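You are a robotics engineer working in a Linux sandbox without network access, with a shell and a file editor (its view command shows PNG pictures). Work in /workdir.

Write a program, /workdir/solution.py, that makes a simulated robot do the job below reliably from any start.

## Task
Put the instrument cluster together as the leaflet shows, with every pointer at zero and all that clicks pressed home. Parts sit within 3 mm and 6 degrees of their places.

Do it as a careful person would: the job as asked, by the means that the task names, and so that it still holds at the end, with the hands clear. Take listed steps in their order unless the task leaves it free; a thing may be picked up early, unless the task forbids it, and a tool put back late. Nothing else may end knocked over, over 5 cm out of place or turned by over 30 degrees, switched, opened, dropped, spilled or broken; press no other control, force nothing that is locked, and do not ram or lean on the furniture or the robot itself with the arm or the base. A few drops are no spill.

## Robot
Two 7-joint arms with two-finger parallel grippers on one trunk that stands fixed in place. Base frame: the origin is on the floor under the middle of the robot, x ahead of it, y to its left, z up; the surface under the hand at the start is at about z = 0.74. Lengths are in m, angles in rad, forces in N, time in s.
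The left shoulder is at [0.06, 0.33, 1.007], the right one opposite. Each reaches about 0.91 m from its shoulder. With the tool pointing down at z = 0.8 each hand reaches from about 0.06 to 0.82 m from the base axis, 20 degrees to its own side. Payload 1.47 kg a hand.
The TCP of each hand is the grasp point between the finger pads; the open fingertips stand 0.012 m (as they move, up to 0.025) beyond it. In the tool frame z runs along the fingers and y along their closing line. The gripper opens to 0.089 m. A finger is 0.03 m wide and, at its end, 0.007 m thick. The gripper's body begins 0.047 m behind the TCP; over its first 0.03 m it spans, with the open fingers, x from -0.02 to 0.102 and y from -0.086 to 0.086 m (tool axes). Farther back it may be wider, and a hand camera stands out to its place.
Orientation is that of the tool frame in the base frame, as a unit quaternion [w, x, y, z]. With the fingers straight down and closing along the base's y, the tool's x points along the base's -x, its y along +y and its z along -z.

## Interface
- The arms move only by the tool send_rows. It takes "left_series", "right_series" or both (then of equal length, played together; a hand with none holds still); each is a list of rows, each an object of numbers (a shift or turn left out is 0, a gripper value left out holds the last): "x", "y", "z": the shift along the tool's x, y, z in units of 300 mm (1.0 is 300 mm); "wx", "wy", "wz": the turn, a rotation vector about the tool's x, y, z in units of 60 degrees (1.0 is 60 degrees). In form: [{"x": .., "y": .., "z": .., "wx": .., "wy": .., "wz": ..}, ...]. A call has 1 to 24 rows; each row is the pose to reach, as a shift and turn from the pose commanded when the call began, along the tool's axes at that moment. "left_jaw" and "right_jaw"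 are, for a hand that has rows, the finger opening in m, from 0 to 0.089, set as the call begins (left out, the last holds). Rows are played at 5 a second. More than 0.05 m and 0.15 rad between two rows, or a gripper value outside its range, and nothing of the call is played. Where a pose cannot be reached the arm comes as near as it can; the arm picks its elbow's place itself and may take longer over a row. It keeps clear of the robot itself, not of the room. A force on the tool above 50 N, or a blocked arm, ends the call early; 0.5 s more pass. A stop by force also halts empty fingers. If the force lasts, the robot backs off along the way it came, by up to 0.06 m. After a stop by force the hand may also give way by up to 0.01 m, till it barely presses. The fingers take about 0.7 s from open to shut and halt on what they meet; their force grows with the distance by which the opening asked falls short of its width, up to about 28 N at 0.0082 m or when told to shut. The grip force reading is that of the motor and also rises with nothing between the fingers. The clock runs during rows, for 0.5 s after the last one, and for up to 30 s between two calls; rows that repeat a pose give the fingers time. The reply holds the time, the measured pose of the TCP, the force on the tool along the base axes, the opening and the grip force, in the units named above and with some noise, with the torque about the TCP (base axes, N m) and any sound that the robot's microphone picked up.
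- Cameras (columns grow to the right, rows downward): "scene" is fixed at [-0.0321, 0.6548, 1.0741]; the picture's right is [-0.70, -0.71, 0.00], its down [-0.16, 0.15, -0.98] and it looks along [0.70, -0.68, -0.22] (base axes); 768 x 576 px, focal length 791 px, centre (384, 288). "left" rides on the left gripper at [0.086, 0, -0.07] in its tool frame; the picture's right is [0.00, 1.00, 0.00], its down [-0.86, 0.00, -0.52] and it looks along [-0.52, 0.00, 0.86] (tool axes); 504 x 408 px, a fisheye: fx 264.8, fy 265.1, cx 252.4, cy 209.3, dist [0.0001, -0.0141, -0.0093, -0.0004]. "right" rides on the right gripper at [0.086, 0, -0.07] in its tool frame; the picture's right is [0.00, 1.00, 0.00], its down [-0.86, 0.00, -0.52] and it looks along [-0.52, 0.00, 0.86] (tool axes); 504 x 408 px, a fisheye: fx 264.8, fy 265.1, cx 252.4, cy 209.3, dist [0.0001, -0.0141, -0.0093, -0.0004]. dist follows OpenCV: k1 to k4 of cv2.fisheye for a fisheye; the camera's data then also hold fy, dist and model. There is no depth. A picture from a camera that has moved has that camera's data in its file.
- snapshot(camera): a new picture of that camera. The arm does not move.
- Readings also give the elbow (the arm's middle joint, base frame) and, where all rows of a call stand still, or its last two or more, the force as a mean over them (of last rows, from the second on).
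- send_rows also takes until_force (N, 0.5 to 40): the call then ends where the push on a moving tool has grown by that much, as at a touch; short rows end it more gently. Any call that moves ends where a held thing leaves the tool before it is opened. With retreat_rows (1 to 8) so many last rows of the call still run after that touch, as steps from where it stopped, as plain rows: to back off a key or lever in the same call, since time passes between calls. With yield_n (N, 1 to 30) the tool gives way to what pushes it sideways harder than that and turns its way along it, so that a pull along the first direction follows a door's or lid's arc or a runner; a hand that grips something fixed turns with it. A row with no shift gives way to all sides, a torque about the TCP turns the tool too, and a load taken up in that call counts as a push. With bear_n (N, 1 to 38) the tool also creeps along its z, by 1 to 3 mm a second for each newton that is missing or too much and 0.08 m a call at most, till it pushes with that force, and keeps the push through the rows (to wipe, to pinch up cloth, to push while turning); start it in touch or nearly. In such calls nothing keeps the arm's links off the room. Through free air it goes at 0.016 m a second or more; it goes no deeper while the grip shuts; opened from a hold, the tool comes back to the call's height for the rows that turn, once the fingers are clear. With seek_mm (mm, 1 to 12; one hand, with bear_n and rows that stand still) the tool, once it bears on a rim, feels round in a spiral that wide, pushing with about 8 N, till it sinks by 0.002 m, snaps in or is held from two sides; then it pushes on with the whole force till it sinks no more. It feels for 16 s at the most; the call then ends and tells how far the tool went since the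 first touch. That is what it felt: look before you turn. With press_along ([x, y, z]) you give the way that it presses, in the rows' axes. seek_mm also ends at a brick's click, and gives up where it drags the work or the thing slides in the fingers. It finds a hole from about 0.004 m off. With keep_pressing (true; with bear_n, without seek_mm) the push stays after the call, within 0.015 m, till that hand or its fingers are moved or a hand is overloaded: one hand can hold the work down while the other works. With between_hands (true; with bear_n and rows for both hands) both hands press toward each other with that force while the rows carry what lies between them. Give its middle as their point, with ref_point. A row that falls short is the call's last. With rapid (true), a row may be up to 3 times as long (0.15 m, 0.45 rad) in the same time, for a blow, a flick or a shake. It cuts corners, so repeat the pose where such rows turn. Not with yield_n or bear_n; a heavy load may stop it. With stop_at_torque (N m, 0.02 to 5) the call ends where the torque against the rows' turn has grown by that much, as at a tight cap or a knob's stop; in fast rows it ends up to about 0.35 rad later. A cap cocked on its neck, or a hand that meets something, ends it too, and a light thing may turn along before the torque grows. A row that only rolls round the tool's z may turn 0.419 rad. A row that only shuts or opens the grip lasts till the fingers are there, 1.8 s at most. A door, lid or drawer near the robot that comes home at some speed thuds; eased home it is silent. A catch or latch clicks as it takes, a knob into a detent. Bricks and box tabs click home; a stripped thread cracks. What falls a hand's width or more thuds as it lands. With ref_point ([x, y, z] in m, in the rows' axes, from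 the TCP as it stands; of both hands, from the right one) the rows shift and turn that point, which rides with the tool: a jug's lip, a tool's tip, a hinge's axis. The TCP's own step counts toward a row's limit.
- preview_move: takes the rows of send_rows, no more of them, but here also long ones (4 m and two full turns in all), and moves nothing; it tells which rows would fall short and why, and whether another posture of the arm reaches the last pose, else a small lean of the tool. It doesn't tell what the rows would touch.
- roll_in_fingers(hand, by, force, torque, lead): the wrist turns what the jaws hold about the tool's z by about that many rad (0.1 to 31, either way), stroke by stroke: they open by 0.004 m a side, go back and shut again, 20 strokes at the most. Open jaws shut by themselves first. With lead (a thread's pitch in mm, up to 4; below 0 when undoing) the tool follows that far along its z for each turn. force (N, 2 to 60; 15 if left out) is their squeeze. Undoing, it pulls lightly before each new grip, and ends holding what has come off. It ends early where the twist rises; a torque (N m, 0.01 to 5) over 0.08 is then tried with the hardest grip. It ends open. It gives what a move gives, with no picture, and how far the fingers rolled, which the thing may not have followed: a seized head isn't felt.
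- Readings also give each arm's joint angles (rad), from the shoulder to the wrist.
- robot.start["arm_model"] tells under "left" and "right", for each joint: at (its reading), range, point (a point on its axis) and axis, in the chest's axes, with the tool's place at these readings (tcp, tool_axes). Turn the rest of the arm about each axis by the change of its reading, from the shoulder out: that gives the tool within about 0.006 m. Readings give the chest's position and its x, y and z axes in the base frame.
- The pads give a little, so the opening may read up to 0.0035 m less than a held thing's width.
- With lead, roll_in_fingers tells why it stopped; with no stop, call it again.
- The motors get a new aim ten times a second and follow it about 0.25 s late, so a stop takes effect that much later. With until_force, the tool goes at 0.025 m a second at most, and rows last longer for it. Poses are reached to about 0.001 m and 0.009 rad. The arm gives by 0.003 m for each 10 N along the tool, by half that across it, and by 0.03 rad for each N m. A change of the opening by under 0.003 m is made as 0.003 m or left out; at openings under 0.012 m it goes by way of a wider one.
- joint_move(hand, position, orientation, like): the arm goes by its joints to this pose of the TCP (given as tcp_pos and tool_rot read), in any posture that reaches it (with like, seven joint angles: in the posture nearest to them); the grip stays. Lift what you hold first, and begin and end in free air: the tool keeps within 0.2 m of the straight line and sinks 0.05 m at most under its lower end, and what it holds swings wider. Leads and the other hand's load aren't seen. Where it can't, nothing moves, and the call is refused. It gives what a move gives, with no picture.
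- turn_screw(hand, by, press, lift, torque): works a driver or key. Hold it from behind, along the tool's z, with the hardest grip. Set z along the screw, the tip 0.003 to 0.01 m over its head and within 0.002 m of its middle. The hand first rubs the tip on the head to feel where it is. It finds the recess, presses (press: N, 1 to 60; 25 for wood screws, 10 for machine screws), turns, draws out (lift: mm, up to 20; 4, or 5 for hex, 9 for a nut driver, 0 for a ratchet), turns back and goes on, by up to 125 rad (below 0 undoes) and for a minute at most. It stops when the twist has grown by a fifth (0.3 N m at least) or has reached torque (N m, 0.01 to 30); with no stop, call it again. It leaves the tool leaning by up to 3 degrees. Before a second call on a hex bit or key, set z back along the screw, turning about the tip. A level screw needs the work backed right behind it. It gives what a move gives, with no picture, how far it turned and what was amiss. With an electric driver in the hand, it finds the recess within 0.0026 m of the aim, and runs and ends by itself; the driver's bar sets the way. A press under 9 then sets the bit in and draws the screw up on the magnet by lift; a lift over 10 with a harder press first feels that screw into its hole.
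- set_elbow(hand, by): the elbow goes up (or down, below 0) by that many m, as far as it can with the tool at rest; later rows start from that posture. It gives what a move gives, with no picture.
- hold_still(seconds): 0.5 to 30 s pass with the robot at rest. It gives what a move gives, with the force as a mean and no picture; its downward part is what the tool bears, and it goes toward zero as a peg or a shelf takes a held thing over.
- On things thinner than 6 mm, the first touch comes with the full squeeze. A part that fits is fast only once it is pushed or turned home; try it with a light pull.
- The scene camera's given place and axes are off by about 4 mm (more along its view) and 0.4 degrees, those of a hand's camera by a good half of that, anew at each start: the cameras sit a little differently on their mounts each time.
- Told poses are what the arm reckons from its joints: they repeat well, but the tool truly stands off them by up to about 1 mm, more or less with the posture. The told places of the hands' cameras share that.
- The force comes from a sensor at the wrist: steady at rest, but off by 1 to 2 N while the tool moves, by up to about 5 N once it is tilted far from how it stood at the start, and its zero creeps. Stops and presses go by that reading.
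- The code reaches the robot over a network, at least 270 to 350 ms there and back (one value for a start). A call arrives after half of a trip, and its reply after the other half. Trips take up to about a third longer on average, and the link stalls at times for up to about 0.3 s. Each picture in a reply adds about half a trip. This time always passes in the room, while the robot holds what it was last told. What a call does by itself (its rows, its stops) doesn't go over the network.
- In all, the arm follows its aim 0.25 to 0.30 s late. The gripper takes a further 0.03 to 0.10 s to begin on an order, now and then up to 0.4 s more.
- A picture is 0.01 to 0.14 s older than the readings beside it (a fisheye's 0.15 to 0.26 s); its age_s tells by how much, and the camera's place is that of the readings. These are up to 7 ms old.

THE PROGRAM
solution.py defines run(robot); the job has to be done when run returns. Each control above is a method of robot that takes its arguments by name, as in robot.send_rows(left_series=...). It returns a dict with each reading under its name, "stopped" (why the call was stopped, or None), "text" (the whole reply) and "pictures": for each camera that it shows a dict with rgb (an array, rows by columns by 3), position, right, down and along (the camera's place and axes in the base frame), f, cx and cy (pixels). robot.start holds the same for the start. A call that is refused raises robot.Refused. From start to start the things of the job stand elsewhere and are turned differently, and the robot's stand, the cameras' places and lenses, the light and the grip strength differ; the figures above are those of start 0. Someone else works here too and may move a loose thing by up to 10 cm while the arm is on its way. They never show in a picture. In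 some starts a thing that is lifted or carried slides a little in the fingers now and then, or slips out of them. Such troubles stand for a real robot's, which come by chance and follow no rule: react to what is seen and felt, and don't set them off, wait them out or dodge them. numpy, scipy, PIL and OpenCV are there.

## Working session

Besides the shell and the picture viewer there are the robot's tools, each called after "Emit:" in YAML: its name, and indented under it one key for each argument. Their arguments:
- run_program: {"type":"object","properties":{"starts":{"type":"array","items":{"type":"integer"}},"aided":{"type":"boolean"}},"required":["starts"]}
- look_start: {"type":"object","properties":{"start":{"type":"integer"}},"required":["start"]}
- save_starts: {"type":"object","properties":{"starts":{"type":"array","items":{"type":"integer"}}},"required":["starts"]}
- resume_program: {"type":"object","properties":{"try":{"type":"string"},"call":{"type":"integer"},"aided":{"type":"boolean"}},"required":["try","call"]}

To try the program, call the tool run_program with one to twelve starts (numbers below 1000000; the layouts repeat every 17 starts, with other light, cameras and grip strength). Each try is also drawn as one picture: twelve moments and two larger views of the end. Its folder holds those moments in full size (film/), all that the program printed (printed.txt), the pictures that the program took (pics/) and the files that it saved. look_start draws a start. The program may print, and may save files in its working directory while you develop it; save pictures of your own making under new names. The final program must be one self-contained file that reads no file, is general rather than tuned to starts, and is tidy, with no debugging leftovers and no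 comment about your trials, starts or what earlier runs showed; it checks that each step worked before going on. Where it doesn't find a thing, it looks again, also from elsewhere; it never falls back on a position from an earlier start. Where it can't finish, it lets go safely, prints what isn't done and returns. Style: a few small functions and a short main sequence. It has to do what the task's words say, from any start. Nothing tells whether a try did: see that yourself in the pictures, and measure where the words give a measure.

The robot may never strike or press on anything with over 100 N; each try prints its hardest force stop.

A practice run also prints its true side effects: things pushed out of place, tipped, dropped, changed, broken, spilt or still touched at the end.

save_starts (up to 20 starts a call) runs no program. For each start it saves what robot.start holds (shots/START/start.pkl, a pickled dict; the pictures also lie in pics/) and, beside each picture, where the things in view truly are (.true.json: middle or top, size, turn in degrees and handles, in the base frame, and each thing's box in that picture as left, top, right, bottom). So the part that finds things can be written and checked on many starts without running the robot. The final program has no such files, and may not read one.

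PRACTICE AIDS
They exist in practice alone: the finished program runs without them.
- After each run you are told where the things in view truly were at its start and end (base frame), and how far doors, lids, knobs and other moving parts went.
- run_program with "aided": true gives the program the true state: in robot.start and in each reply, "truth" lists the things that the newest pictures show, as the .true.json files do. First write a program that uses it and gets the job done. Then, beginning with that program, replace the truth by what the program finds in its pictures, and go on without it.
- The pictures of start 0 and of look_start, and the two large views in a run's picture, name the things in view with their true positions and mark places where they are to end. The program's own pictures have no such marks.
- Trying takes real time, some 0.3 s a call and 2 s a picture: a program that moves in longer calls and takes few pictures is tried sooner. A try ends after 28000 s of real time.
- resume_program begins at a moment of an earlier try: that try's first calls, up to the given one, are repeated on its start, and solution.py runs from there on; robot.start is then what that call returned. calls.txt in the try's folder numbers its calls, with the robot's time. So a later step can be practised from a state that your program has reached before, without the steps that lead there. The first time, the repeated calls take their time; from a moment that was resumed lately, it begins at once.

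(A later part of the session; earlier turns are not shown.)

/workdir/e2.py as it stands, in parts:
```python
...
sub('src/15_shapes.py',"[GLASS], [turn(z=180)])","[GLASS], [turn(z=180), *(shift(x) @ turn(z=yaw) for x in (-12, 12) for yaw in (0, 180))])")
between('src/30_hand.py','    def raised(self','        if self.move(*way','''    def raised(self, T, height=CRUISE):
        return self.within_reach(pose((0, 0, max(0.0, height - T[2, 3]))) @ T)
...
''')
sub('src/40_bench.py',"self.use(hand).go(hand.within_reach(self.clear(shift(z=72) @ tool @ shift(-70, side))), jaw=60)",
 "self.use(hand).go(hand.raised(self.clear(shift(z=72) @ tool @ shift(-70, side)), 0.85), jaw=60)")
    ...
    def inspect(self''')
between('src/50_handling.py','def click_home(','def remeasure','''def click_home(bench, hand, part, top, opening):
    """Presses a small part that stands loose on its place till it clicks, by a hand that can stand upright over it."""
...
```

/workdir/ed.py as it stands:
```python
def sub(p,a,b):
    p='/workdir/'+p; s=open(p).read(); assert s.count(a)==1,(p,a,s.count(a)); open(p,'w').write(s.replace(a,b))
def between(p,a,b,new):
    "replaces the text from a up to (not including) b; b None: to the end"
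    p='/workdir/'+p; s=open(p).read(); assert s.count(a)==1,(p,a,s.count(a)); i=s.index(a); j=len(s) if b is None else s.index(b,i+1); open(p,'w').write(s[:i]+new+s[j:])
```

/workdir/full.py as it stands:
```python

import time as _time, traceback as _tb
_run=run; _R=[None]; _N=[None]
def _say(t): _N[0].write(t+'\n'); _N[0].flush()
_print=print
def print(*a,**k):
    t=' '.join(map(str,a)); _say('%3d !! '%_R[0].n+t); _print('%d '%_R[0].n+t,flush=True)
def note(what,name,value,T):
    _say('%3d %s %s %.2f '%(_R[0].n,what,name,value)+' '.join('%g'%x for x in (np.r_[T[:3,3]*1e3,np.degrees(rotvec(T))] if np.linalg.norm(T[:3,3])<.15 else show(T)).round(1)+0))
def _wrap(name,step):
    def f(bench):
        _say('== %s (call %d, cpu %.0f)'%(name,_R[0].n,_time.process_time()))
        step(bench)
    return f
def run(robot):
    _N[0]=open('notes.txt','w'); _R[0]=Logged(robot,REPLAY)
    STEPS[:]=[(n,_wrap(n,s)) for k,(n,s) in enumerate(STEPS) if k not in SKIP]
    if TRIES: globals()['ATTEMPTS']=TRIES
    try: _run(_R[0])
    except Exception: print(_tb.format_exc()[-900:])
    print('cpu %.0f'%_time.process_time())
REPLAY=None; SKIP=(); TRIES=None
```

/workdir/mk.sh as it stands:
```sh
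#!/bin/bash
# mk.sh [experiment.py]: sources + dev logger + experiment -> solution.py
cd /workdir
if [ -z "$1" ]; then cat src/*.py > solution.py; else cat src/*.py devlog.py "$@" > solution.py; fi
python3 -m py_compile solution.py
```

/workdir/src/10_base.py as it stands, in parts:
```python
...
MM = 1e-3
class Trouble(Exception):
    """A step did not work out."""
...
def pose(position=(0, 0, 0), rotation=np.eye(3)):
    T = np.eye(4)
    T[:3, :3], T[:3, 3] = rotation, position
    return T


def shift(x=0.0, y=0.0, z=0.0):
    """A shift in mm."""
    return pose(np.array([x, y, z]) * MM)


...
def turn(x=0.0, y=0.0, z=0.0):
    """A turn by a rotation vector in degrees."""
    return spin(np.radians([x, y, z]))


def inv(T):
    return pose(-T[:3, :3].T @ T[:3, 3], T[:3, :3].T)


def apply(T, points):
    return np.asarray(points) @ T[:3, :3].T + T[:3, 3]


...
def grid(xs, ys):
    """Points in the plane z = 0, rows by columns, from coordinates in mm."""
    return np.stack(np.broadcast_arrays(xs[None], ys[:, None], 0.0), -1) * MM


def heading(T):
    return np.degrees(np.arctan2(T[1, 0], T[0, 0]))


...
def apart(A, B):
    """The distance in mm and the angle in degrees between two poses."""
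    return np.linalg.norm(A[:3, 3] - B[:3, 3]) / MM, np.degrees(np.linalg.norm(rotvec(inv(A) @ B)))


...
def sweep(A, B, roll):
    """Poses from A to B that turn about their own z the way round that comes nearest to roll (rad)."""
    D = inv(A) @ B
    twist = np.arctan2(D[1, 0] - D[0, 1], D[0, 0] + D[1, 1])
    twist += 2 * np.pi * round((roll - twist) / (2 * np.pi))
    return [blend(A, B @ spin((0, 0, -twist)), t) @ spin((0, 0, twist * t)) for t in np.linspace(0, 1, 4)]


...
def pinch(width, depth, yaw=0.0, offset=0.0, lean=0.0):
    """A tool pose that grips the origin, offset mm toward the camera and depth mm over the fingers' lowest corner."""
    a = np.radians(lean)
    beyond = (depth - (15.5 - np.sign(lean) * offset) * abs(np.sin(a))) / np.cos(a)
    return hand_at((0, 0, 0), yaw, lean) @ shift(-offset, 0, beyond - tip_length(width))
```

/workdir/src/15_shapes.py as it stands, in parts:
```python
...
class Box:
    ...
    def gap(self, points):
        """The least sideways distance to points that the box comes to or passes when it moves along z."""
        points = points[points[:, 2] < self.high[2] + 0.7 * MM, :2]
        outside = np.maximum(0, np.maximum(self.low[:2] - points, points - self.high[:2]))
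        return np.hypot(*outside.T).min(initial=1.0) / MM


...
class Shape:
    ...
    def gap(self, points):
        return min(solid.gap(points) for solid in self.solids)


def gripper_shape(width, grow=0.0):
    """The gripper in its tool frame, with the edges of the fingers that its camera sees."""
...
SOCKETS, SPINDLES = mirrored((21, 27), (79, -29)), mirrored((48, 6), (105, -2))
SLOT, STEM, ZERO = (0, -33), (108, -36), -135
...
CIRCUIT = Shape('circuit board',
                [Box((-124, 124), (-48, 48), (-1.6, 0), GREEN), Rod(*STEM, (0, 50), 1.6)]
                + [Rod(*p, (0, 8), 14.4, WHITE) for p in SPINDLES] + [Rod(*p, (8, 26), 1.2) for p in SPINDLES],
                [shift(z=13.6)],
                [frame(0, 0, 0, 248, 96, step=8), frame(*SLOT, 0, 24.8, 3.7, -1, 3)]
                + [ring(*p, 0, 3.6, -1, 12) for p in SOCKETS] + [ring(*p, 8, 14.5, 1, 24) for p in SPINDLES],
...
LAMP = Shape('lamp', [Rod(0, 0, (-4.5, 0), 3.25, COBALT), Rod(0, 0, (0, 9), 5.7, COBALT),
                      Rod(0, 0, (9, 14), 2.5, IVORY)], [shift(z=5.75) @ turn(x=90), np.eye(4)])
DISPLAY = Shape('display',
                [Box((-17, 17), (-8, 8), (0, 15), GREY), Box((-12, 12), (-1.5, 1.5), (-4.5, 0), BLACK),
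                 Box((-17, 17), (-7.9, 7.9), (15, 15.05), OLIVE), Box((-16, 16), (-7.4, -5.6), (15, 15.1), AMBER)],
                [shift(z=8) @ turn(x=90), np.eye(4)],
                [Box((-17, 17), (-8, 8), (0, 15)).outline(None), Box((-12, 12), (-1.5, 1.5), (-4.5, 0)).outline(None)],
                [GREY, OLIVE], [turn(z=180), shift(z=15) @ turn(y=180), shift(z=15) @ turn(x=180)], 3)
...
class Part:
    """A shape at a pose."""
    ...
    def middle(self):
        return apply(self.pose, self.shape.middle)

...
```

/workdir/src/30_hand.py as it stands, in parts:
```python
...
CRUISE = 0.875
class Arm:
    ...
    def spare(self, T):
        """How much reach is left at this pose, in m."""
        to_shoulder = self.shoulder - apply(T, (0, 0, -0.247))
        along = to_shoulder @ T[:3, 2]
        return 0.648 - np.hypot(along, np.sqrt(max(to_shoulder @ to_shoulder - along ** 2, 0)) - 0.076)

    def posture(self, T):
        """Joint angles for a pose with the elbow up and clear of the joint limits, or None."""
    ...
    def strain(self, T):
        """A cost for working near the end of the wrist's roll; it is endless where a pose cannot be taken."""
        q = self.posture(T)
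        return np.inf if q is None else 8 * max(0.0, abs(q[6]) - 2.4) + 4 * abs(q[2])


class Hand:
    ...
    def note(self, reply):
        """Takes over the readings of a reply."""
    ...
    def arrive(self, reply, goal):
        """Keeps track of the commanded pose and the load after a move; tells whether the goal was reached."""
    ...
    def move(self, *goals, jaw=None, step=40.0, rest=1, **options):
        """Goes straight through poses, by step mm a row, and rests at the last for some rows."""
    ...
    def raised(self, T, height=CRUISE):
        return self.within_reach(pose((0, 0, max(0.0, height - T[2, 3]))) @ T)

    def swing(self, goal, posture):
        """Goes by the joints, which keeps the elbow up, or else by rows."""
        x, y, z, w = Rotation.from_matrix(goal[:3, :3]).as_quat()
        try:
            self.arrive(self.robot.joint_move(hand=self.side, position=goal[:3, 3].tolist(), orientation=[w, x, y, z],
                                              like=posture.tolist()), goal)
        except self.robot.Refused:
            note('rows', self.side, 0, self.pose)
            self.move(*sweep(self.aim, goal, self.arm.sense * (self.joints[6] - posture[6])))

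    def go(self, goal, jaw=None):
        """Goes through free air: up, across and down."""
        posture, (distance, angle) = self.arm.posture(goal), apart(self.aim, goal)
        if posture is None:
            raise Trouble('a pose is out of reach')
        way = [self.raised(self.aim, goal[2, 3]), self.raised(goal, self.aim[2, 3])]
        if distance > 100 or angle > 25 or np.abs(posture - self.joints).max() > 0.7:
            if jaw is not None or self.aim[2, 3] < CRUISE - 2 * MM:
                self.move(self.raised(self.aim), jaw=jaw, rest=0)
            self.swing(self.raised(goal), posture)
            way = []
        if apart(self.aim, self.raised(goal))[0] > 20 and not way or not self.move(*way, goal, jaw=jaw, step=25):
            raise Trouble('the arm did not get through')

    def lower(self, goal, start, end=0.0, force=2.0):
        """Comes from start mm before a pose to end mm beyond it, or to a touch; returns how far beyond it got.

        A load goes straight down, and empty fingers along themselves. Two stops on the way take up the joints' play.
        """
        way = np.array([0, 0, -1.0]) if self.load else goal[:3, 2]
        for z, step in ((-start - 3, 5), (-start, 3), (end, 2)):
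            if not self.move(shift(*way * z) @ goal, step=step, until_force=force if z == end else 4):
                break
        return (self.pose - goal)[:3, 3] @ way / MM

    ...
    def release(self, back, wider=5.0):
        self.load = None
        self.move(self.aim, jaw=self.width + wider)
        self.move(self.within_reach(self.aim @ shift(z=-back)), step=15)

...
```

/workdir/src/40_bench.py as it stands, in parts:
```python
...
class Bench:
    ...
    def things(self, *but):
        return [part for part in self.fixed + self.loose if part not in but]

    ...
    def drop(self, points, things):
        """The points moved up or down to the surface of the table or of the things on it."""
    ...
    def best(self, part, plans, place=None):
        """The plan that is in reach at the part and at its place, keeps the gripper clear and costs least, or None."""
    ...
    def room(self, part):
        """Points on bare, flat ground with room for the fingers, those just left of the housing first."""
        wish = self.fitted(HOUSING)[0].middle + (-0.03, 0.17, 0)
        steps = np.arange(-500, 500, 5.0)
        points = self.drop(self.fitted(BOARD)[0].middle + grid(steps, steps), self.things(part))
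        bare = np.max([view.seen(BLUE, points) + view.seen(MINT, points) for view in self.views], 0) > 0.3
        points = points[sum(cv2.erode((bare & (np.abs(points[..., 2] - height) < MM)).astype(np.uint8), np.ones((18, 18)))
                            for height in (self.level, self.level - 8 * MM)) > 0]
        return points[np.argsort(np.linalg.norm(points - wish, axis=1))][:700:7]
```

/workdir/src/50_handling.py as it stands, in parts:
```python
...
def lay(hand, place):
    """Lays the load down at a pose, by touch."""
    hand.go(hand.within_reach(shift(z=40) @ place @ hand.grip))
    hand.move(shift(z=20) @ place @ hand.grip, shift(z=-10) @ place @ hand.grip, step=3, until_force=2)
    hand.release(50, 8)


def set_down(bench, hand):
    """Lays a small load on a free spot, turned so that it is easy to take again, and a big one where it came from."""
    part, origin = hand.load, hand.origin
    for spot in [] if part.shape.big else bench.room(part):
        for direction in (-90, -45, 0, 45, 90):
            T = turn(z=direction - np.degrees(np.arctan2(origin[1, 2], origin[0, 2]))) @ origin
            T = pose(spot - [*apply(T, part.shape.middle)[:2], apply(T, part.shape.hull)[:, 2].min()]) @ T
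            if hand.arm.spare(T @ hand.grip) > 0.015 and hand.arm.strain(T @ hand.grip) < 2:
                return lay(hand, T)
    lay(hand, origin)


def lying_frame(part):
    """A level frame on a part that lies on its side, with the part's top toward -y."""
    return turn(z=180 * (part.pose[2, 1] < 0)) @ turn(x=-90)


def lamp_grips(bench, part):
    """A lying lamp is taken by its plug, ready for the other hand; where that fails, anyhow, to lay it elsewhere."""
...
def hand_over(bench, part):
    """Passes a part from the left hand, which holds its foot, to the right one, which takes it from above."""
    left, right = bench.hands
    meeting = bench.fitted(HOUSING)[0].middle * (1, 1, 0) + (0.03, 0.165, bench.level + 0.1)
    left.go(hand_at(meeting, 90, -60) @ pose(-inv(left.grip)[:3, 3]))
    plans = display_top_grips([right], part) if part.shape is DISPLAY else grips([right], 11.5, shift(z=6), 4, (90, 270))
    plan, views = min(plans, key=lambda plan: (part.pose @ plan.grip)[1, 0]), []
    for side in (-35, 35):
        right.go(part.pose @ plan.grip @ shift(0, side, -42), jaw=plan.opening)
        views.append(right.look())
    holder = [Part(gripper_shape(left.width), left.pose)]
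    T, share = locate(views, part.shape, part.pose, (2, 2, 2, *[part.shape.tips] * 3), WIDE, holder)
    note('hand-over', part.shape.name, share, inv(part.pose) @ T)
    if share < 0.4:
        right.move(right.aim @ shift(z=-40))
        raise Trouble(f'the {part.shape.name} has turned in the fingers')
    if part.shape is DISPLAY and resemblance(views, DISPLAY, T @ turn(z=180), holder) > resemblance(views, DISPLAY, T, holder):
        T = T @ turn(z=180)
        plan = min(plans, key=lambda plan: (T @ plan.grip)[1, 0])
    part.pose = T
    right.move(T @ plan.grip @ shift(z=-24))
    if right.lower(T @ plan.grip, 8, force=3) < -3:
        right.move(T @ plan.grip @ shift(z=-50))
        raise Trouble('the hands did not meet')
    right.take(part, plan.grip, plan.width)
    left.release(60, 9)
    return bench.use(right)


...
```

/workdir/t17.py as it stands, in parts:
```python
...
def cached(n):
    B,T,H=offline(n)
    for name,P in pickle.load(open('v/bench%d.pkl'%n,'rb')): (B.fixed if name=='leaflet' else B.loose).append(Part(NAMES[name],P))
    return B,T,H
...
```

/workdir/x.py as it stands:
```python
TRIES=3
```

```bash
cd /workdir && cat > e.py <<'E'
from ed import *
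H='src/30_hand.py'
between(H,"    def swing(","    def lower(",'''    def swing(self, goal, posture):
        """Goes by the joints, which keeps the elbow up, or else by rows; tells whether the goal was reached."""
        x, y, z, w = Rotation.from_matrix(goal[:3, :3]).as_quat()
        try:
            return self.arrive(self.robot.joint_move(hand=self.side, position=goal[:3, 3].tolist(),
                                                     orientation=[w, x, y, z], like=posture.tolist()), goal)
        except self.robot.Refused:
            note('rows', self.side, 0, self.pose)
            return self.move(*sweep(self.aim, goal, self.arm.sense * (self.joints[6] - posture[6])))

    def go(self, goal, jaw=None):
        """Goes through free air: up, across and down."""
        posture, (distance, angle) = self.arm.posture(goal), apart(self.aim, goal)
        if posture is None:
            raise Trouble('a pose is out of reach')
        if distance < 100 and angle < 25 and np.abs(posture - self.joints).max() < 0.7:
            through = self.move(self.raised(self.aim, goal[2, 3]), self.raised(goal, self.aim[2, 3]), goal, jaw=jaw)
        else:
            if jaw is not None or self.aim[2, 3] < CRUISE - 2 * MM:
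                self.move(self.raised(self.aim), jaw=jaw, rest=0)
            through = self.swing(self.raised(goal), posture) and self.move(goal, step=25)
        if not through:
            raise Trouble('the arm did not get through')

''')
sub('src/40_bench.py',"np.ones((18, 18))","np.ones((13, 13))")
sub('src/50_handling.py',"""    left.release(60, 9)
""","""    right.origin = pose((*meeting[:2], bench.level + 4.5 * MM)) @ turn(z=heading(T))
    left.release(60, 9)
""")
E
python3 e.py; cat t18.py; cat t17.py
```

```text
from t17 import *
for n in eval(sys.argv[1]):
    B,T,H=cached(n); s='%d'%n; t0=time.process_time(); C=H@shift(z=-20.5)
    for shape,fn,place in ((CIRCUIT,circuit_grips,C),(DISPLAY,display_grips,None),(LAMP,lamp_grips,None),(DIAL,dial_grips,C@shift(z=19)),(LONG,pointer_grips,C@shift(48,6,30)@turn(z=ZERO)),(SHORT,pointer_grips,C@shift(105,-2,30)@turn(z=ZERO)),(HOOD,hood_grips,H@shift(z=18)),(BUTTON,button_grips,None)):
        s+=' '+shape.name[:3]+':'
        for p in [p for p in B.loose if p.shape is shape]:
            got=[]; dev.note=lambda w,name,m,P: got.append(m)
            plan=B.best(p,fn(B,p),place)
            s+=' NONE%s'%(apply(inv(H),p.middle)*1e3).round()[:2].astype(int) if plan is None else ' %s%.0f/%.0f'%(plan.hand.side[0],plan.cost,10/(got[-1]-plan.cost))
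            if plan and shape is not LAMP: B.loose.remove(p)
        B.loose=[p for p in B.loose if p.shape is not shape]
    print(s,'%.0fs'%(time.process_time()-t0),flush=True)
"""offline survey of all layouts -> v/benchN.pkl"""
from dev import *
import dev,time,types
def offline(n):
    V,hands,T,H=ready(n); start=pickle.load(open('shots/%d/start.pkl'%n,'rb'))
    B=Bench(types.SimpleNamespace(start=start)); h=Part(HOUSING,hands['right'].housing); B.fixed=[h,Part(BOARD,h.pose)]; B.level=h.pose[2,3]-.03
    B.views=[v for v in V if v.call<=(18 if v.side=='left' else 5)]
    return B,T,H
NAMES={s.name:s for s in [*KIT,LEAFLET]}
def cached(n):
    B,T,H=offline(n)
    for name,P in pickle.load(open('v/bench%d.pkl'%n,'rb')): (B.fixed if name=='leaflet' else B.loose).append(Part(NAMES[name],P))
    return B,T,H
WORD={CIRCUIT:'circuit',DIAL:'dial pl',HOOD:'hood',LENS:'lens',LAMP:'lamp',LONG:'long',SHORT:'short',BUTTON:'button',DISPLAY:'display'}
if __name__=='__main__':
  for n in eval(sys.argv[1]):
    B,T,H=offline(n); got=[]; dev.note=lambda w,name,m,P: got.append((name,m,P)); t0=time.process_time()
    B.take_stock(False); s='%d (%.0fs)'%(n,time.process_time()-t0)
    for shape,word in WORD.items():
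        s+=' '+shape.name[:3]+':'; tr=named(T,word); ok=0
        for name,m,P in got:
            if name==shape.name:
                mid=Part(shape,P).middle; d=[np.linalg.norm(mid-t['centre'])*1e3 for t in tr]
                if min(d,default=99)<(9 if shape in(LONG,SHORT) else 3.5): s+=' %d'%(100*m); ok+=1
                else: s+=' X%d/%.0f'%(100*m,min(min(d,default=99),99))
        if ok<KIT[shape]: s+=' MISS'
    print(s,flush=True); pickle.dump([(p.shape.name,p.pose) for p in B.loose+B.fitted(LEAFLET)],open('v/bench%d.pkl'%n,'wb'))
```

```bash
cd /workdir && cat > t46.py <<'E'
from t17 import *
for n in eval(sys.argv[1]):
    B,T,H=cached(n); s='%d'%n
    B.loose=[p for p in B.loose if p.shape not in (CIRCUIT,DISPLAY)]
    lamp=[p for p in B.loose if p.shape is LAMP][0]
    for hand in B.hands:
        got=[]; dev.lay=lambda h,T: got.append(T); set_down.__globals__['lay']=dev.lay
        hand.load=lamp; hand.origin=lamp.pose; hand.grip=shift(z=4.5)@lying_frame(lamp)@pinch(11.5,4.3,90); t0=time.process_time()
        set_down(B,hand); P=Part(LAMP,got[0]); 
        if got[0] is lamp.pose: s+=' %s ORIGIN'%hand.side[0]; continue
        plan=B.best(P,lamp_grips(B,P)); B.loose.remove(lamp); plan=B.best(P,lamp_grips(B,P)); B.loose.append(lamp)
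        s+=' %s %s z%.0f cost %s (%.0fs)'%(hand.side[0],((P.middle-H[:3,3])[:2]*1e3).round(),P.middle[2]*1e3,plan and round(plan.cost),time.process_time()-t0)
    print(s,flush=True)
E
export OMP_NUM_THREADS=1; python3 t46.py 'range(0,17,2)' > v/o1 2>&1 & python3 t46.py 'range(1,17,2)' > v/o2 2>&1; wait; cat v/o1 v/o2
```

```text
0 l [-37. 168.] z755 cost 56 (1s) r [-37. 168.] z755 cost 56 (1s)
2 l [ -3. 163.] z754 cost 56 (1s) r [ -3. 163.] z754 cost 56 (1s)
4 l [-38. 169.] z753 cost 56 (1s) r [-38. 169.] z753 cost 56 (1s)
6 l [ -3. 163.] z754 cost 56 (1s) r [ -3. 163.] z754 cost 56 (1s)
8 l [-38. 168.] z754 cost 56 (1s) r [-38. 168.] z754 cost 56 (1s)
10 l [-38. 168.] z754 cost 56 (1s) r ORIGIN
12 l [-37. 168.] z754 cost 56 (1s) r [-37. 168.] z754 cost 56 (1s)
14 l [-38. 173.] z754 cost 56 (1s) r [-38. 173.] z754 cost 56 (1s)
16 l [-38. 173.] z753 cost 56 (1s) r [-38. 173.] z753 cost 56 (1s)
1 l [-42. 172.] z753 cost 56 (1s) r [-42. 172.] z753 cost 56 (1s)
3 l [-38. 172.] z754 cost 56 (1s) r [-38. 172.] z754 cost 56 (1s)
5 l [-38. 173.] z753 cost 56 (1s) r [-38. 173.] z753 cost 56 (1s)
7 l [-42. 173.] z753 cost 56 (1s) r [-42. 173.] z753 cost 56 (1s)
9 l [ -2. 163.] z754 cost 56 (1s) r [ -2. 163.] z754 cost 56 (1s)
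11 l [-38. 173.] z754 cost 56 (1s) r [-38. 173.] z754 cost 56 (1s)
13 l [-57. 203.] z754 cost 2 (1s) r [-57. 203.] z754 cost 2 (1s)
15 l [ -2. 162.] z753 cost 56 (1s) r ORIGIN
```

```bash
cd /workdir && cat > e.py <<'E'
from ed import *
F='src/50_handling.py'
between(F,"def set_down(","def lying_frame",'''def set_down(bench, hand, plans_for=None):
    """Lays a small load on a free spot, where the first of some plans will work, and a big one where it came from."""
    part, origin = hand.load, hand.origin
    for spot in [] if part.shape.big else bench.room(part):
        for direction in (0, -45, 45, -90, 90):
            T = turn(z=direction - np.degrees(np.arctan2(origin[1, 2], origin[0, 2]))) @ origin
            T = part.pose = pose(spot - [*apply(T, part.shape.middle)[:2], apply(T, part.shape.hull)[:, 2].min()]) @ T
            if hand.arm.spare(T @ hand.grip) > 0.015 and hand.arm.strain(T @ hand.grip) < 2:
                if plans_for is None or bench.best(part, plans_for(bench, part)[:1]):
                    return lay(hand, T)
    lay(hand, origin)


''')
sub(F,"        set_down(bench, hand)\n    raise","        set_down(bench, hand, plans_for)\n    raise")
E
python3 e.py; sed -i 's/set_down(B,hand)/set_down(B,hand,lamp_grips)/' t46.py
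export OMP_NUM_THREADS=1; python3 t46.py 'range(0,17,2)' > v/o1 2>&1 & python3 t46.py 'range(1,17,2)' > v/o2 2>&1; wait; cat v/o1 v/o2; echo 'TRIES=2' > x.py; ./mk.sh full.py x.py
```

```text
0 l ORIGIN r ORIGIN
2 l ORIGIN r ORIGIN
4 l ORIGIN r ORIGIN
6 l ORIGIN r ORIGIN
8 l ORIGIN r ORIGIN
10 l ORIGIN r [-38. 168.] z754 cost 2 (1s)
12 l ORIGIN r ORIGIN
14 l ORIGIN r ORIGIN
16 l ORIGIN r ORIGIN
1 l ORIGIN r ORIGIN
3 l ORIGIN r ORIGIN
5 l ORIGIN r ORIGIN
7 l ORIGIN r ORIGIN
9 l ORIGIN r ORIGIN
11 l ORIGIN r ORIGIN
13 l ORIGIN r ORIGIN
15 l ORIGIN r [ -2. 162.] z753 cost 2 (1s)
```

```bash
cd /workdir && sed -i 's/got\[0\] is lamp.pose/got[0] is hand.origin/; s/hand.load=lamp; hand.origin=lamp.pose;/hand.load=lamp; lamp.pose=hand.origin=P0;/; s/    for hand in B.hands:/    P0=lamp.pose\n    for hand in B.hands:/' t46.py
export OMP_NUM_THREADS=1; python3 t46.py 'range(0,17,2)' > v/o1 2>&1 & python3 t46.py 'range(1,17,2)' > v/o2 2>&1; wait; cat v/o1 v/o2
```

```text
0 l [-37. 168.] z755 cost 2 (1s) r [-37. 168.] z755 cost 2 (1s)
2 l [ -3. 163.] z754 cost 2 (1s) r [ -3. 163.] z754 cost 2 (1s)
4 l [-38. 169.] z753 cost 2 (1s) r [-38. 169.] z753 cost 2 (1s)
6 l [ -3. 163.] z754 cost 2 (1s) r [ -3. 163.] z754 cost 2 (1s)
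8 l [-38. 168.] z754 cost 2 (1s) r [-38. 168.] z754 cost 2 (1s)
10 l [-38. 168.] z754 cost 2 (1s) r ORIGIN
12 l [-37. 168.] z754 cost 2 (1s) r [-37. 168.] z754 cost 2 (1s)
14 l [-38. 173.] z754 cost 2 (1s) r [-38. 173.] z754 cost 2 (1s)
16 l [-38. 173.] z753 cost 2 (1s) r [-38. 173.] z753 cost 2 (1s)
1 l [-42. 172.] z753 cost 2 (1s) r [-42. 172.] z753 cost 2 (1s)
3 l [-38. 172.] z754 cost 2 (1s) r [-38. 172.] z754 cost 2 (1s)
5 l [-38. 173.] z753 cost 2 (1s) r [-38. 173.] z753 cost 2 (1s)
7 l [-42. 173.] z753 cost 2 (1s) r [-42. 173.] z753 cost 2 (1s)
9 l [ -2. 163.] z754 cost 2 (1s) r [ -2. 163.] z754 cost 2 (1s)
11 l [-38. 173.] z754 cost 2 (1s) r [-38. 173.] z754 cost 2 (1s)
13 l [-57. 203.] z754 cost 2 (1s) r [-57. 203.] z754 cost 2 (1s)
15 l [ -2. 162.] z753 cost 2 (1s) r ORIGIN
```

Emit:
run_program:
  starts: [0,1,2,3,5,6,7,8]
  aided: true

```text
start 0: the program ran to its end; ended at 1365 s after 747 calls; force stops 0; side effects: none; picture: runs/027_start0/film.png
truly, at the start (base frame, m): cluster circuit board middle [0.653, -0.08, 0.786], turned -90.0 degrees; dial plate middle [0.653, 0.205, 0.763], turned -90.0 degrees; blue dial lamp middle [0.532, 0.091, 0.754], turned -98.0 degrees; blue dial lamp middle [0.734, 0.271, 0.746], turned -10.0 degrees; mileage display middle [0.534, 0.339, 0.756], turned 18.0 degrees; long orange pointer middle [0.494, 0.129, 0.759], turned -90.0 degrees; long orange pointer middle [0.494, 0.237, 0.759], turned -90.0 degrees; short orange pointer middle [0.5, 0.177, 0.759], turned -90.0 degrees; short orange pointer middle [0.5, 0.285, 0.759], turned -90.0 degrees; black cluster hood middle [0.487, -0.408, 0.759], turned -96.0 degrees; clear cluster lens middle [0.634, -0.424, 0.763], turned -96.0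 degrees; red trip button middle [0.42, -0.009, 0.754], turned -32.0 degrees; cluster housing middle [0.503, -0.08, 0.763], turned -90.0 degrees; wide blue kit board middle [0.565, 0.058, 0.75], turned -90.0 degrees; small blue kit board middle [0.554, -0.415, 0.753], turned -96.0 degrees
truly, at the end (base frame, m): cluster circuit board middle [0.503, -0.079, 0.782], turned -90.0 degrees; dial plate middle [0.503, -0.079, 0.773], turned -90.0 degrees; mileage display middle [0.47, -0.079, 0.763], turned -90.0 degrees; long orange pointer middle [0.501, -0.118, 0.783], turned -90.0 degrees; long orange pointer middle [0.501, -0.022, 0.783], turned -90.0 degrees; short orange pointer middle [0.498, -0.181, 0.783], turned -89.0 degrees; short orange pointer middle [0.499, 0.029, 0.783], turned -89.0 degrees; black cluster hood middle [0.503, -0.079, 0.784], turned -90.0 degrees; clear cluster lens middle [0.503, -0.079, 0.792], turned -90.0 degrees; red trip button middle [0.467, -0.187, 0.807], turned -143.0 degrees; small blue kit board middle [0.554, -0.415, 0.753], turned -96.0 degrees
224 lamp: the fingers missed the lamp
747 The cluster is put together.
747 cpu 157

start 1: the program ran to its end; ended at 760 s after 410 calls; force stops 0; side effects: none; picture: runs/027_start1/film.png
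truly, at the start (base frame, m): cluster circuit board middle [0.653, 0.02, 0.786], turned -90.0 degrees; dial plate middle [0.727, 0.319, 0.759], turned 1.0 degrees; blue dial lamp middle [0.553, 0.2, 0.754], turned 11.0 degrees; blue dial lamp middle [0.528, 0.296, 0.754], turned -91.0 degrees; blue dial lamp middle [0.446, 0.245, 0.754], turned -42.0 degrees; blue dial lamp middle [0.413, 0.266, 0.754], turned -146.0 degrees; mileage display middle [0.601, 0.409, 0.756], turned -105.0 degrees; long orange pointer middle [0.494, 0.229, 0.759], turned -90.0 degrees; long orange pointer middle [0.494, 0.337, 0.759], turned -90.0 degrees; short orange pointer middle [0.5, 0.277, 0.759], turned -90.0 degrees; short orange pointer middle [0.5, 0.385, 0.759], turned -90.0 degrees; black cluster hood middle [0.504, -0.302, 0.759], turned -97.0 degrees; clear cluster lens middle [0.651, -0.32, 0.763], turned -97.0 degrees; red trip button middle [0.404, 0.079, 0.746], turned 120.0 degrees; wide blue kit board middle [0.565, 0.158, 0.75], turned -90.0 degrees; cluster housing middle [0.503, 0.02, 0.763], turned -90.0 degrees
truly, at the end (base frame, m): cluster circuit board middle [0.502, 0.02, 0.782], turned -90.0 degrees; dial plate middle [0.727, 0.319, 0.759], turned 1.0 degrees; blue dial lamp middle [0.529, -0.001, 0.763], turned -42.0 degrees; blue dial lamp middle [0.473, 0.099, 0.763], turned -156.0 degrees; blue dial lamp middle [0.447, 0.244, 0.754], turned -40.0 degrees; blue dial lamp middle [0.529, 0.041, 0.763], turned -168.0 degrees; mileage display middle [0.469, 0.02, 0.763], turned -90.0 degrees; long orange pointer middle [0.494, 0.229, 0.759], turned -90.0 degrees; long orange pointer middle [0.494, 0.337, 0.759], turned -90.0 degrees; short orange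 pointer middle [0.5, 0.277, 0.759], turned -90.0 degrees; short orange pointer middle [0.5, 0.385, 0.759], turned -90.0 degrees; black cluster hood middle [0.504, -0.302, 0.759], turned -97.0 degrees; clear cluster lens middle [0.651, -0.32, 0.763], turned -97.0 degrees; red trip button middle [0.404, 0.079, 0.746], turned 120.0 degrees; small blue kit board middle [0.572, -0.311, 0.753], turned -97.0 degrees; wide blue kit board middle [0.565, 0.158, 0.75], turned -90.0 degrees
362 lamp: the fingers met something at the lamp
406 lamp: the fingers met something at the lamp
410 Not done: lamp, dial plate, pointer, pointer, pointer, pointer, hood, lens, catches of the lens, button
410 cpu 162

start 2: the program ran to its end; ended at 1015 s after 533 calls; force stops 0; side effects: none; picture: runs/027_start2/film.png
truly, at the start (base frame, m): cluster circuit board middle [0.703, -0.03, 0.786], turned -90.0 degrees; dial plate middle [0.75, 0.304, 0.759], turned 15.0 degrees; blue dial lamp middle [0.582, 0.306, 0.754], turned -21.0 degrees; blue dial lamp middle [0.481, 0.053, 0.754], turned -37.0 degrees; blue dial lamp middle [0.484, 0.154, 0.754], turned -111.0 degrees; blue dial lamp middle [0.427, 0.247, 0.746], turned -124.0 degrees; mileage display middle [0.505, 0.378, 0.756], turned -51.0 degrees; long orange pointer middle [0.544, 0.179, 0.759], turned -90.0 degrees; long orange pointer middle [0.544, 0.287, 0.759], turned -90.0 degrees; short orange pointer middle [0.55, 0.227, 0.759], turned -90.0 degrees; short orange pointer middle [0.55, 0.335, 0.759], turned -90.0 degrees; black cluster hood middle [0.545, -0.377, 0.759], turned -80.0 degrees; clear cluster lens middle [0.691, -0.352, 0.763], turned -80.0 degrees; red trip button middle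 [0.627, 0.141, 0.754], turned 156.0 degrees; cluster housing middle [0.553, -0.03, 0.763], turned -90.0 degrees; wide blue kit board middle [0.615, 0.108, 0.75], turned -90.0 degrees
truly, at the end (base frame, m): cluster circuit board middle [0.553, -0.03, 0.782], turned -90.0 degrees; dial plate middle [0.704, -0.028, 0.763], turned 90.0 degrees; blue dial lamp middle [0.58, -0.051, 0.763], turned 132.0 degrees; blue dial lamp middle [0.524, 0.049, 0.763], turned -10.0 degrees; blue dial lamp middle [0.551, 0.133, 0.758], turned 80.0 degrees; blue dial lamp middle [0.58, -0.009, 0.763], turned 165.0 degrees; mileage display middle [0.52, -0.03, 0.763], turned -91.0 degrees; long orange pointer middle [0.544, 0.179, 0.759], turned -90.0 degrees; long orange pointer middle [0.544, 0.287, 0.759], turned -90.0 degrees; short orange pointer middle [0.55, 0.227, 0.759], turned -90.0 degrees; short orange pointer middle [0.55, 0.335, 0.759], turned -90.0 degrees; black cluster hood middle [0.545, -0.377, 0.759], turned -80.0 degrees; clear cluster lens middle [0.691, -0.352, 0.763], turned -80.0 degrees; red trip button middle [0.627, 0.141, 0.754], turned 156.0 degrees; small blue kit board middle [0.612, -0.366, 0.753], turned -80.0 degrees; return label middle [0.8, 0.71, 0.815], turned -90.0 degrees
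363 lamp: there is no way in for the lamp
531 lamp: no lamp is to be seen
533 Not done: lamp, dial plate, pointer, pointer, pointer, pointer, hood, lens, catches of the lens, button
533 cpu 392

start 3: the program ran to its end; ended at 1054 s after 570 calls; force stops 0; side effects: none; picture: runs/027_start3/film.png
truly, at the start (base frame, m): cluster circuit board middle [0.603, 0.02, 0.786], turned -90.0 degrees; dial plate middle [0.603, 0.305, 0.763], turned -90.0 degrees; blue dial lamp middle [0.486, 0.197, 0.754], turned -3.0 degrees; blue dial lamp middle [0.706, 0.236, 0.746], turned -56.0 degrees; blue dial lamp middle [0.534, 0.293, 0.754], turned -40.0 degrees; blue dial lamp middle [0.53, 0.054, 0.754], turned 32.0 degrees; mileage display middle [0.416, 0.402, 0.756], turned -61.0 degrees; long orange pointer middle [0.444, 0.229, 0.759], turned -90.0 degrees; long orange pointer middle [0.444, 0.337, 0.759], turned -90.0 degrees; short orange pointer middle [0.45, 0.277, 0.759], turned -90.0 degrees; short orange pointer middle [0.45, 0.385, 0.759], turned -90.0 degrees; black cluster hood middle [0.447, -0.323, 0.759], turned -86.0 degrees; clear cluster lens middle [0.594, -0.313, 0.763], turned -86.0 degrees; red trip button middle [0.68, 0.147, 0.746], turned -93.0 degrees; wide blue kit board middle [0.515, 0.158, 0.75], turned -90.0 degrees; cluster housing middle [0.453, 0.02, 0.763], turned -90.0 degrees
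truly, at the end (base frame, m): cluster circuit board middle [0.453, 0.02, 0.782], turned -90.0 degrees; dial plate middle [0.603, 0.02, 0.763], turned -90.0 degrees; blue dial lamp middle [0.48, -0.001, 0.763], turned -41.0 degrees; blue dial lamp middle [0.424, 0.099, 0.763], turned -173.0 degrees; blue dial lamp middle [0.48, 0.041, 0.763], turned -150.0 degrees; blue dial lamp middle [0.415, 0.192, 0.758], turned 94.0 degrees; mileage display middle [0.42, 0.02, 0.763], turned -90.0 degrees; long orange pointer middle [0.444, 0.229, 0.759], turned -90.0 degrees; long orange pointer middle [0.444, 0.337, 0.759], turned -90.0 degrees; short orange pointer middle [0.45, 0.277, 0.759], turned -90.0 degrees; short orange pointer middle [0.45, 0.385, 0.759], turned -90.0 degrees; black cluster hood middle [0.447, -0.323, 0.759], turned -86.0 degrees; clear cluster lens middle [0.594, -0.313, 0.763], turned -86.0 degrees; red trip button middle [0.68, 0.147, 0.746], turned -93.0 degrees; small blue kit board middle [0.514, -0.319, 0.753], turned -86.0 degrees; return label middle [0.7, 0.76, 0.815], turned -90.0 degrees
402 lamp: there is no way in for the lamp
568 lamp: no lamp is to be seen
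570 Not done: lamp, dial plate, pointer, pointer, pointer, pointer, hood, lens, catches of the lens, button
570 cpu 397

start 5: the program ran to its end; ended at 1301 s after 734 calls; force stops 0; side effects: none; picture: runs/027_start5/film.png
truly, at the start (base frame, m): cluster circuit board middle [0.603, 0.02, 0.786], turned -90.0 degrees; dial plate middle [0.603, 0.305, 0.763], turned -90.0 degrees; blue dial lamp middle [0.73, 0.283, 0.746], turned 31.0 degrees; blue dial lamp middle [0.474, 0.171, 0.754], turned -160.0 degrees; blue dial lamp middle [0.698, 0.108, 0.746], turned -13.0 degrees; blue dial lamp middle [0.681, 0.237, 0.746], turned 9.0 degrees; mileage display middle [0.424, 0.42, 0.756], turned -160.0 degrees; long orange pointer middle [0.444, 0.229, 0.759], turned -90.0 degrees; long orange pointer middle [0.444, 0.337, 0.759], turned -90.0 degrees; short orange pointer middle [0.45, 0.277, 0.759], turned -90.0 degrees; short orange pointer middle [0.45, 0.385, 0.759], turned -90.0 degrees; black cluster hood middle [0.416, -0.316, 0.759], turned -87.0 degrees; clear cluster lens middle [0.618, -0.308, 0.763], turned -89.0 degrees; red trip button middle [0.385, 0.286, 0.754], turned 159.0 degrees; cluster housing middle [0.453, 0.02, 0.763], turned -90.0 degrees; small blue kit board middle [0.538, -0.309, 0.753], turned -89.0 degrees
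truly, at the end (base frame, m): cluster circuit board middle [0.453, 0.02, 0.782], turned -90.0 degrees; dial plate middle [0.453, 0.02, 0.773], turned -90.0 degrees; mileage display middle [0.42, 0.02, 0.763], turned -92.0 degrees; long orange pointer middle [0.45, -0.02, 0.783], turned -90.0 degrees; long orange pointer middle [0.451, 0.076, 0.783], turned -90.0 degrees; short orange pointer middle [0.449, 0.127, 0.783], turned -90.0 degrees; short orange pointer middle [0.448, -0.083, 0.783], turned -90.0 degrees; black cluster hood middle [0.453, 0.02, 0.784], turned -90.0 degrees; clear cluster lens middle [0.453, 0.02, 0.792], turned -90.0 degrees; red trip button middle [0.416, -0.088, 0.807], turned 68.0 degrees; small blue kit board middle [0.538, -0.309, 0.753], turned -89.0 degrees; wide blue kit board middle [0.515, 0.158, 0.75], turned -90.0 degrees
320 lamp: the fingers met something at the lamp
734 The cluster is put together.
734 cpu 175

start 6: the program ran to its end; ended at 970 s after 524 calls; force stops 0; side effects: none; picture: runs/027_start6/film.png
truly, at the start (base frame, m): cluster circuit board middle [0.553, -0.08, 0.786], turned -90.0 degrees; dial plate middle [0.606, 0.267, 0.759], turned 42.0 degrees; blue dial lamp middle [0.648, -0.036, 0.746], turned 150.0 degrees; blue dial lamp middle [0.351, 0.262, 0.754], turned 19.0 degrees; blue dial lamp middle [0.315, 0.168, 0.754], turned -71.0 degrees; blue dial lamp middle [0.633, 0.082, 0.746], turned 62.0 degrees; mileage display middle [0.397, 0.317, 0.756], turned -164.0 degrees; long orange pointer middle [0.394, 0.129, 0.759], turned -90.0 degrees; long orange pointer middle [0.394, 0.237, 0.759], turned -90.0 degrees; short orange pointer middle [0.4, 0.177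, 0.759], turned -90.0 degrees; short orange pointer middle [0.4, 0.285, 0.759], turned -90.0 degrees; black cluster hood middle [0.334, -0.46, 0.758], turned 87.0 degrees; clear cluster lens middle [0.545, -0.385, 0.763], turned -90.0 degrees; red trip button middle [0.34, 0.083, 0.754], turned 104.0 degrees; wide blue kit board middle [0.465, 0.058, 0.75], turned -90.0 degrees; cluster housing middle [0.403, -0.08, 0.763], turned -90.0 degrees
truly, at the end (base frame, m): cluster circuit board middle [0.402, -0.079, 0.782], turned -90.0 degrees; dial plate middle [0.552, -0.08, 0.763], turned 90.0 degrees; blue dial lamp middle [0.4, 0.083, 0.758], turned 101.0 degrees; blue dial lamp middle [0.429, -0.1, 0.763], turned -48.0 degrees; blue dial lamp middle [0.429, -0.058, 0.763], turned -139.0 degrees; blue dial lamp middle [0.373, 0.0, 0.763], turned -173.0 degrees; mileage display middle [0.369, -0.079, 0.763], turned -90.0 degrees; long orange pointer middle [0.394, 0.129, 0.759], turned -90.0 degrees; long orange pointer middle [0.394, 0.237, 0.759], turned -90.0 degrees; short orange pointer middle [0.4, 0.177, 0.759], turned -90.0 degrees; short orange pointer middle [0.4, 0.285, 0.759], turned -90.0 degrees; black cluster hood middle [0.334, -0.46, 0.758], turned 87.0 degrees; clear cluster lens middle [0.545, -0.385, 0.763], turned -90.0 degrees; red trip button middle [0.34, 0.083, 0.754], turned 104.0 degrees; small blue kit board middle [0.465, -0.385, 0.753], turned -90.0 degrees; return label middle [0.65, 0.66, 0.815], turned -90.0 degrees
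355 lamp: there is no way in for the lamp
521 lamp: no lamp is to be seen
524 Not done: lamp, dial plate, pointer, pointer, pointer, pointer, hood, lens, catches of the lens, button
524 cpu 371

start 7: the program ran to its end; ended at 986 s after 530 calls; force stops 0; side effects: none; picture: runs/027_start7/film.png
truly, at the start (base frame, m): cluster circuit board middle [0.603, -0.08, 0.786], turned -90.0 degrees; dial plate middle [0.684, 0.259, 0.759], turned 20.0 degrees; blue dial lamp middle [0.372, 0.037, 0.754], turned -124.0 degrees; blue dial lamp middle [0.648, 0.112, 0.754], turned -91.0 degrees; blue dial lamp middle [0.37, 0.085, 0.754], turned -8.0 degrees; blue dial lamp middle [0.413, 0.289, 0.754], turned 3.0 degrees; mileage display middle [0.465, 0.349, 0.754], turned -112.0 degrees; long orange pointer middle [0.444, 0.129, 0.759], turned -90.0 degrees; long orange pointer middle [0.444, 0.237, 0.759], turned -90.0 degrees; short orange pointer middle [0.45, 0.177, 0.759], turned -90.0 degrees; short orange pointer middle [0.45, 0.285, 0.759], turned -90.0 degrees; black cluster hood middle [0.424, -0.519, 0.759], turned 88.0 degrees; clear cluster lens middle [0.593, -0.403, 0.763], turned -81.0 degrees; red trip button middle [0.494, 0.102, 0.754], turned 171.0 degrees; cluster housing middle [0.453, -0.08, 0.763], turned -90.0 degrees; wide blue kit board middle [0.515, 0.058, 0.75], turned -90.0 degrees
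truly, at the end (base frame, m): cluster circuit board middle [0.452, -0.081, 0.782], turned -90.0 degrees; dial plate middle [0.605, -0.081, 0.763], turned 90.0 degrees; blue dial lamp middle [0.479, -0.102, 0.763], turned -11.0 degrees; blue dial lamp middle [0.411, 0.093, 0.758], turned 107.0 degrees; blue dial lamp middle [0.479, -0.06, 0.763], turned 166.0 degrees; blue dial lamp middle [0.423, -0.002, 0.763], turned -161.0 degrees; mileage display middle [0.419, -0.081, 0.763], turned -91.0 degrees; long orange pointer middle [0.444, 0.129, 0.759], turned -90.0 degrees; long orange pointer middle [0.444, 0.237, 0.759], turned -90.0 degrees; short orange pointer middle [0.45, 0.177, 0.759], turned -90.0 degrees; short orange pointer middle [0.45, 0.285, 0.759], turned -90.0 degrees; black cluster hood middle [0.424, -0.519, 0.759], turned 88.0 degrees; clear cluster lens middle [0.593, -0.403, 0.763], turned -81.0 degrees; red trip button middle [0.494, 0.102, 0.754], turned 171.0 degrees; small blue kit board middle [0.514, -0.416, 0.753], turned -81.0 degrees; return label middle [0.7, 0.66, 0.815], turned -90.0 degrees
358 lamp: there is no way in for the lamp
526 lamp: no lamp is to be seen
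530 Not done: lamp, dial plate, pointer, pointer, pointer, pointer, hood, lens, catches of the lens, button
530 cpu 404

start 8: the program ran to its end; ended at 1219 s after 720 calls; force stops 0; side effects: none; picture: runs/027_start8/film.png
truly, at the start (base frame, m): cluster circuit board middle [0.603, -0.03, 0.786], turned -90.0 degrees; dial plate middle [0.626, 0.278, 0.759], turned 77.0 degrees; blue dial lamp middle [0.391, 0.218, 0.754], turned 70.0 degrees; blue dial lamp middle [0.378, 0.084, 0.754], turned 21.0 degrees; blue dial lamp middle [0.566, 0.116, 0.754], turned -78.0 degrees; blue dial lamp middle [0.481, 0.293, 0.755], turned 151.0 degrees; mileage display middle [0.37, 0.354, 0.756], turned 145.0 degrees; long orange pointer middle [0.444, 0.179, 0.759], turned -90.0 degrees; long orange pointer middle [0.444, 0.287, 0.759], turned -90.0 degrees; short orange pointer middle [0.45, 0.227, 0.759], turned -90.0 degrees; short orange pointer middle [0.45, 0.335, 0.759], turned -90.0 degrees; black cluster hood middle [0.385, -0.37, 0.759], turned 85.0 degrees; clear cluster lens middle [0.607, -0.379, 0.763], turned -95.0 degrees; red trip button middle [0.364, 0.265, 0.754], turned -31.0 degrees; cluster housing middle [0.453, -0.03, 0.763], turned -90.0 degrees; wide blue kit board middle [0.515, 0.108, 0.75], turned -90.0 degrees
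truly, at the end (base frame, m): cluster circuit board middle [0.452, -0.029, 0.782], turned -90.0 degrees; dial plate middle [0.452, -0.029, 0.773], turned -90.0 degrees; mileage display middle [0.419, -0.029, 0.763], turned -90.0 degrees; long orange pointer middle [0.449, -0.069, 0.783], turned -91.0 degrees; long orange pointer middle [0.45, 0.027, 0.783], turned -90.0 degrees; short orange pointer middle [0.447, -0.132, 0.783], turned -91.0 degrees; short orange pointer middle [0.448, 0.078, 0.783], turned -90.0 degrees; black cluster hood middle [0.453, -0.03, 0.784], turned 90.0 degrees; clear cluster lens middle [0.453, -0.03, 0.792], turned -90.0 degrees; red trip button middle [0.416, -0.137, 0.807], turned -102.0 degrees; small blue kit board middle [0.527, -0.372, 0.753], turned -95.0 degrees
720 The cluster is put together.
720 cpu 134
```

```bash
cd /workdir; for s in 0 5 8 2 3 6 7; do grep -A3 'hand-over lamp' runs/027_start$s/notes.txt | grep 'plan' | tail -2; done; cat > t47.py <<'E'
from t17 import *
B,T,H=cached(0); C=Part(CIRCUIT,H@shift(z=-20.5)); B.fixed+=[C,Part(DISPLAY,C.pose@shift(*SLOT))]; B.loose=[]
for place in SOCKETS:
  for opening in (20,16):
    part=Part(LAMP,C.pose@shift(*place,2)); s=''
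    steps = np.arange(-140, 140, 1.5); points=B.drop(part.pose[:3,3]+grid(steps,steps),B.things()); points = points[points[..., 2] > apply(part.pose, part.shape.hull)[:, 2].min() + 3 * MM]
    for yaw in range(0,360,10):
        g=part.pose@turn(z=yaw)@shift(z=6)@pinch(11.5,4,0)
        s+=' %.0f'%min(9,gripper_shape(opening).gap(apply(inv(g),points)))
    print(place,opening,s)
E
OMP_NUM_THREADS=1 python3 t47.py
```

```text
360 plan right 5.07 474.5 1 787.8 9.9 180
409 plan right 14.61 474.4 -157.3 788.2 -149.9 180
291 plan right 3.26 424 100.1 786.8 10 180
385 plan right 7.88 424.6 -59 786.2 29.9 180
313 plan right 4.80 422.6 48 786.9 -169.8 180
373 plan right 6.84 424.7 -110.4 786.7 30.2 180
313 plan right 3.67 524.4 49.7 787.8 159.9 180
363 plan None inf 524 -109.1 786 179.8 180
332 plan right 3.88 423.4 99.9 786.3 10 180
402 plan None inf 423.6 -58.7 787 -179.9 180
285 plan right 4.77 374 0.2 786.5 20 180
355 plan None inf 373.5 -158.2 786.6 -179.8 180
308 plan right 4.70 424 -0.9 786.8 10 180
358 plan None inf 423.5 -160.6 787.1 -180 180
(-21, 27) 20  0 0 0 0 1 1 2 0 0 0 0 1 2 1 1 0 0 0 0 0 0 0 1 1 2 0 0 0 0 1 2 1 1 0 0 0
(-21, 27) 16  0 1 1 1 2 2 2 0 0 0 1 3 3 2 2 1 0 0 0 1 1 1 2 2 2 0 0 0 1 3 3 2 2 1 0 0
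(21, 27) 20  0 0 0 0 1 1 2 1 0 0 0 0 2 1 1 0 0 0 0 0 0 0 1 1 2 1 0 0 0 0 2 1 1 0 0 0
(21, 27) 16  0 0 0 1 2 2 3 3 1 0 0 0 2 2 2 1 1 1 0 0 0 1 2 2 3 3 1 0 0 0 2 2 2 1 1 1
(-79, -29) 20  0 0 0 0 0 0 0 1 1 1 2 1 0 0 0 0 0 0 0 0 0 0 0 0 0 1 1 1 2 1 0 0 0 0 0 0
(-79, -29) 16  1 0 0 0 0 0 1 2 3 2 2 2 1 0 0 0 0 0 1 0 0 0 0 0 1 2 3 2 2 2 1 0 0 0 0 0
(79, -29) 20  0 0 0 0 0 0 0 0 0 0 0 0 0 0 0 0 0 0 0 0 0 0 0 0 0 0 0 0 0 0 0 0 0 0 0 0
(79, -29) 16  1 0 0 0 0 0 0 0 0 0 0 0 1 0 0 0 0 0 1 0 0 0 0 0 0 0 0 0 0 0 1 0 0 0 0 0
```

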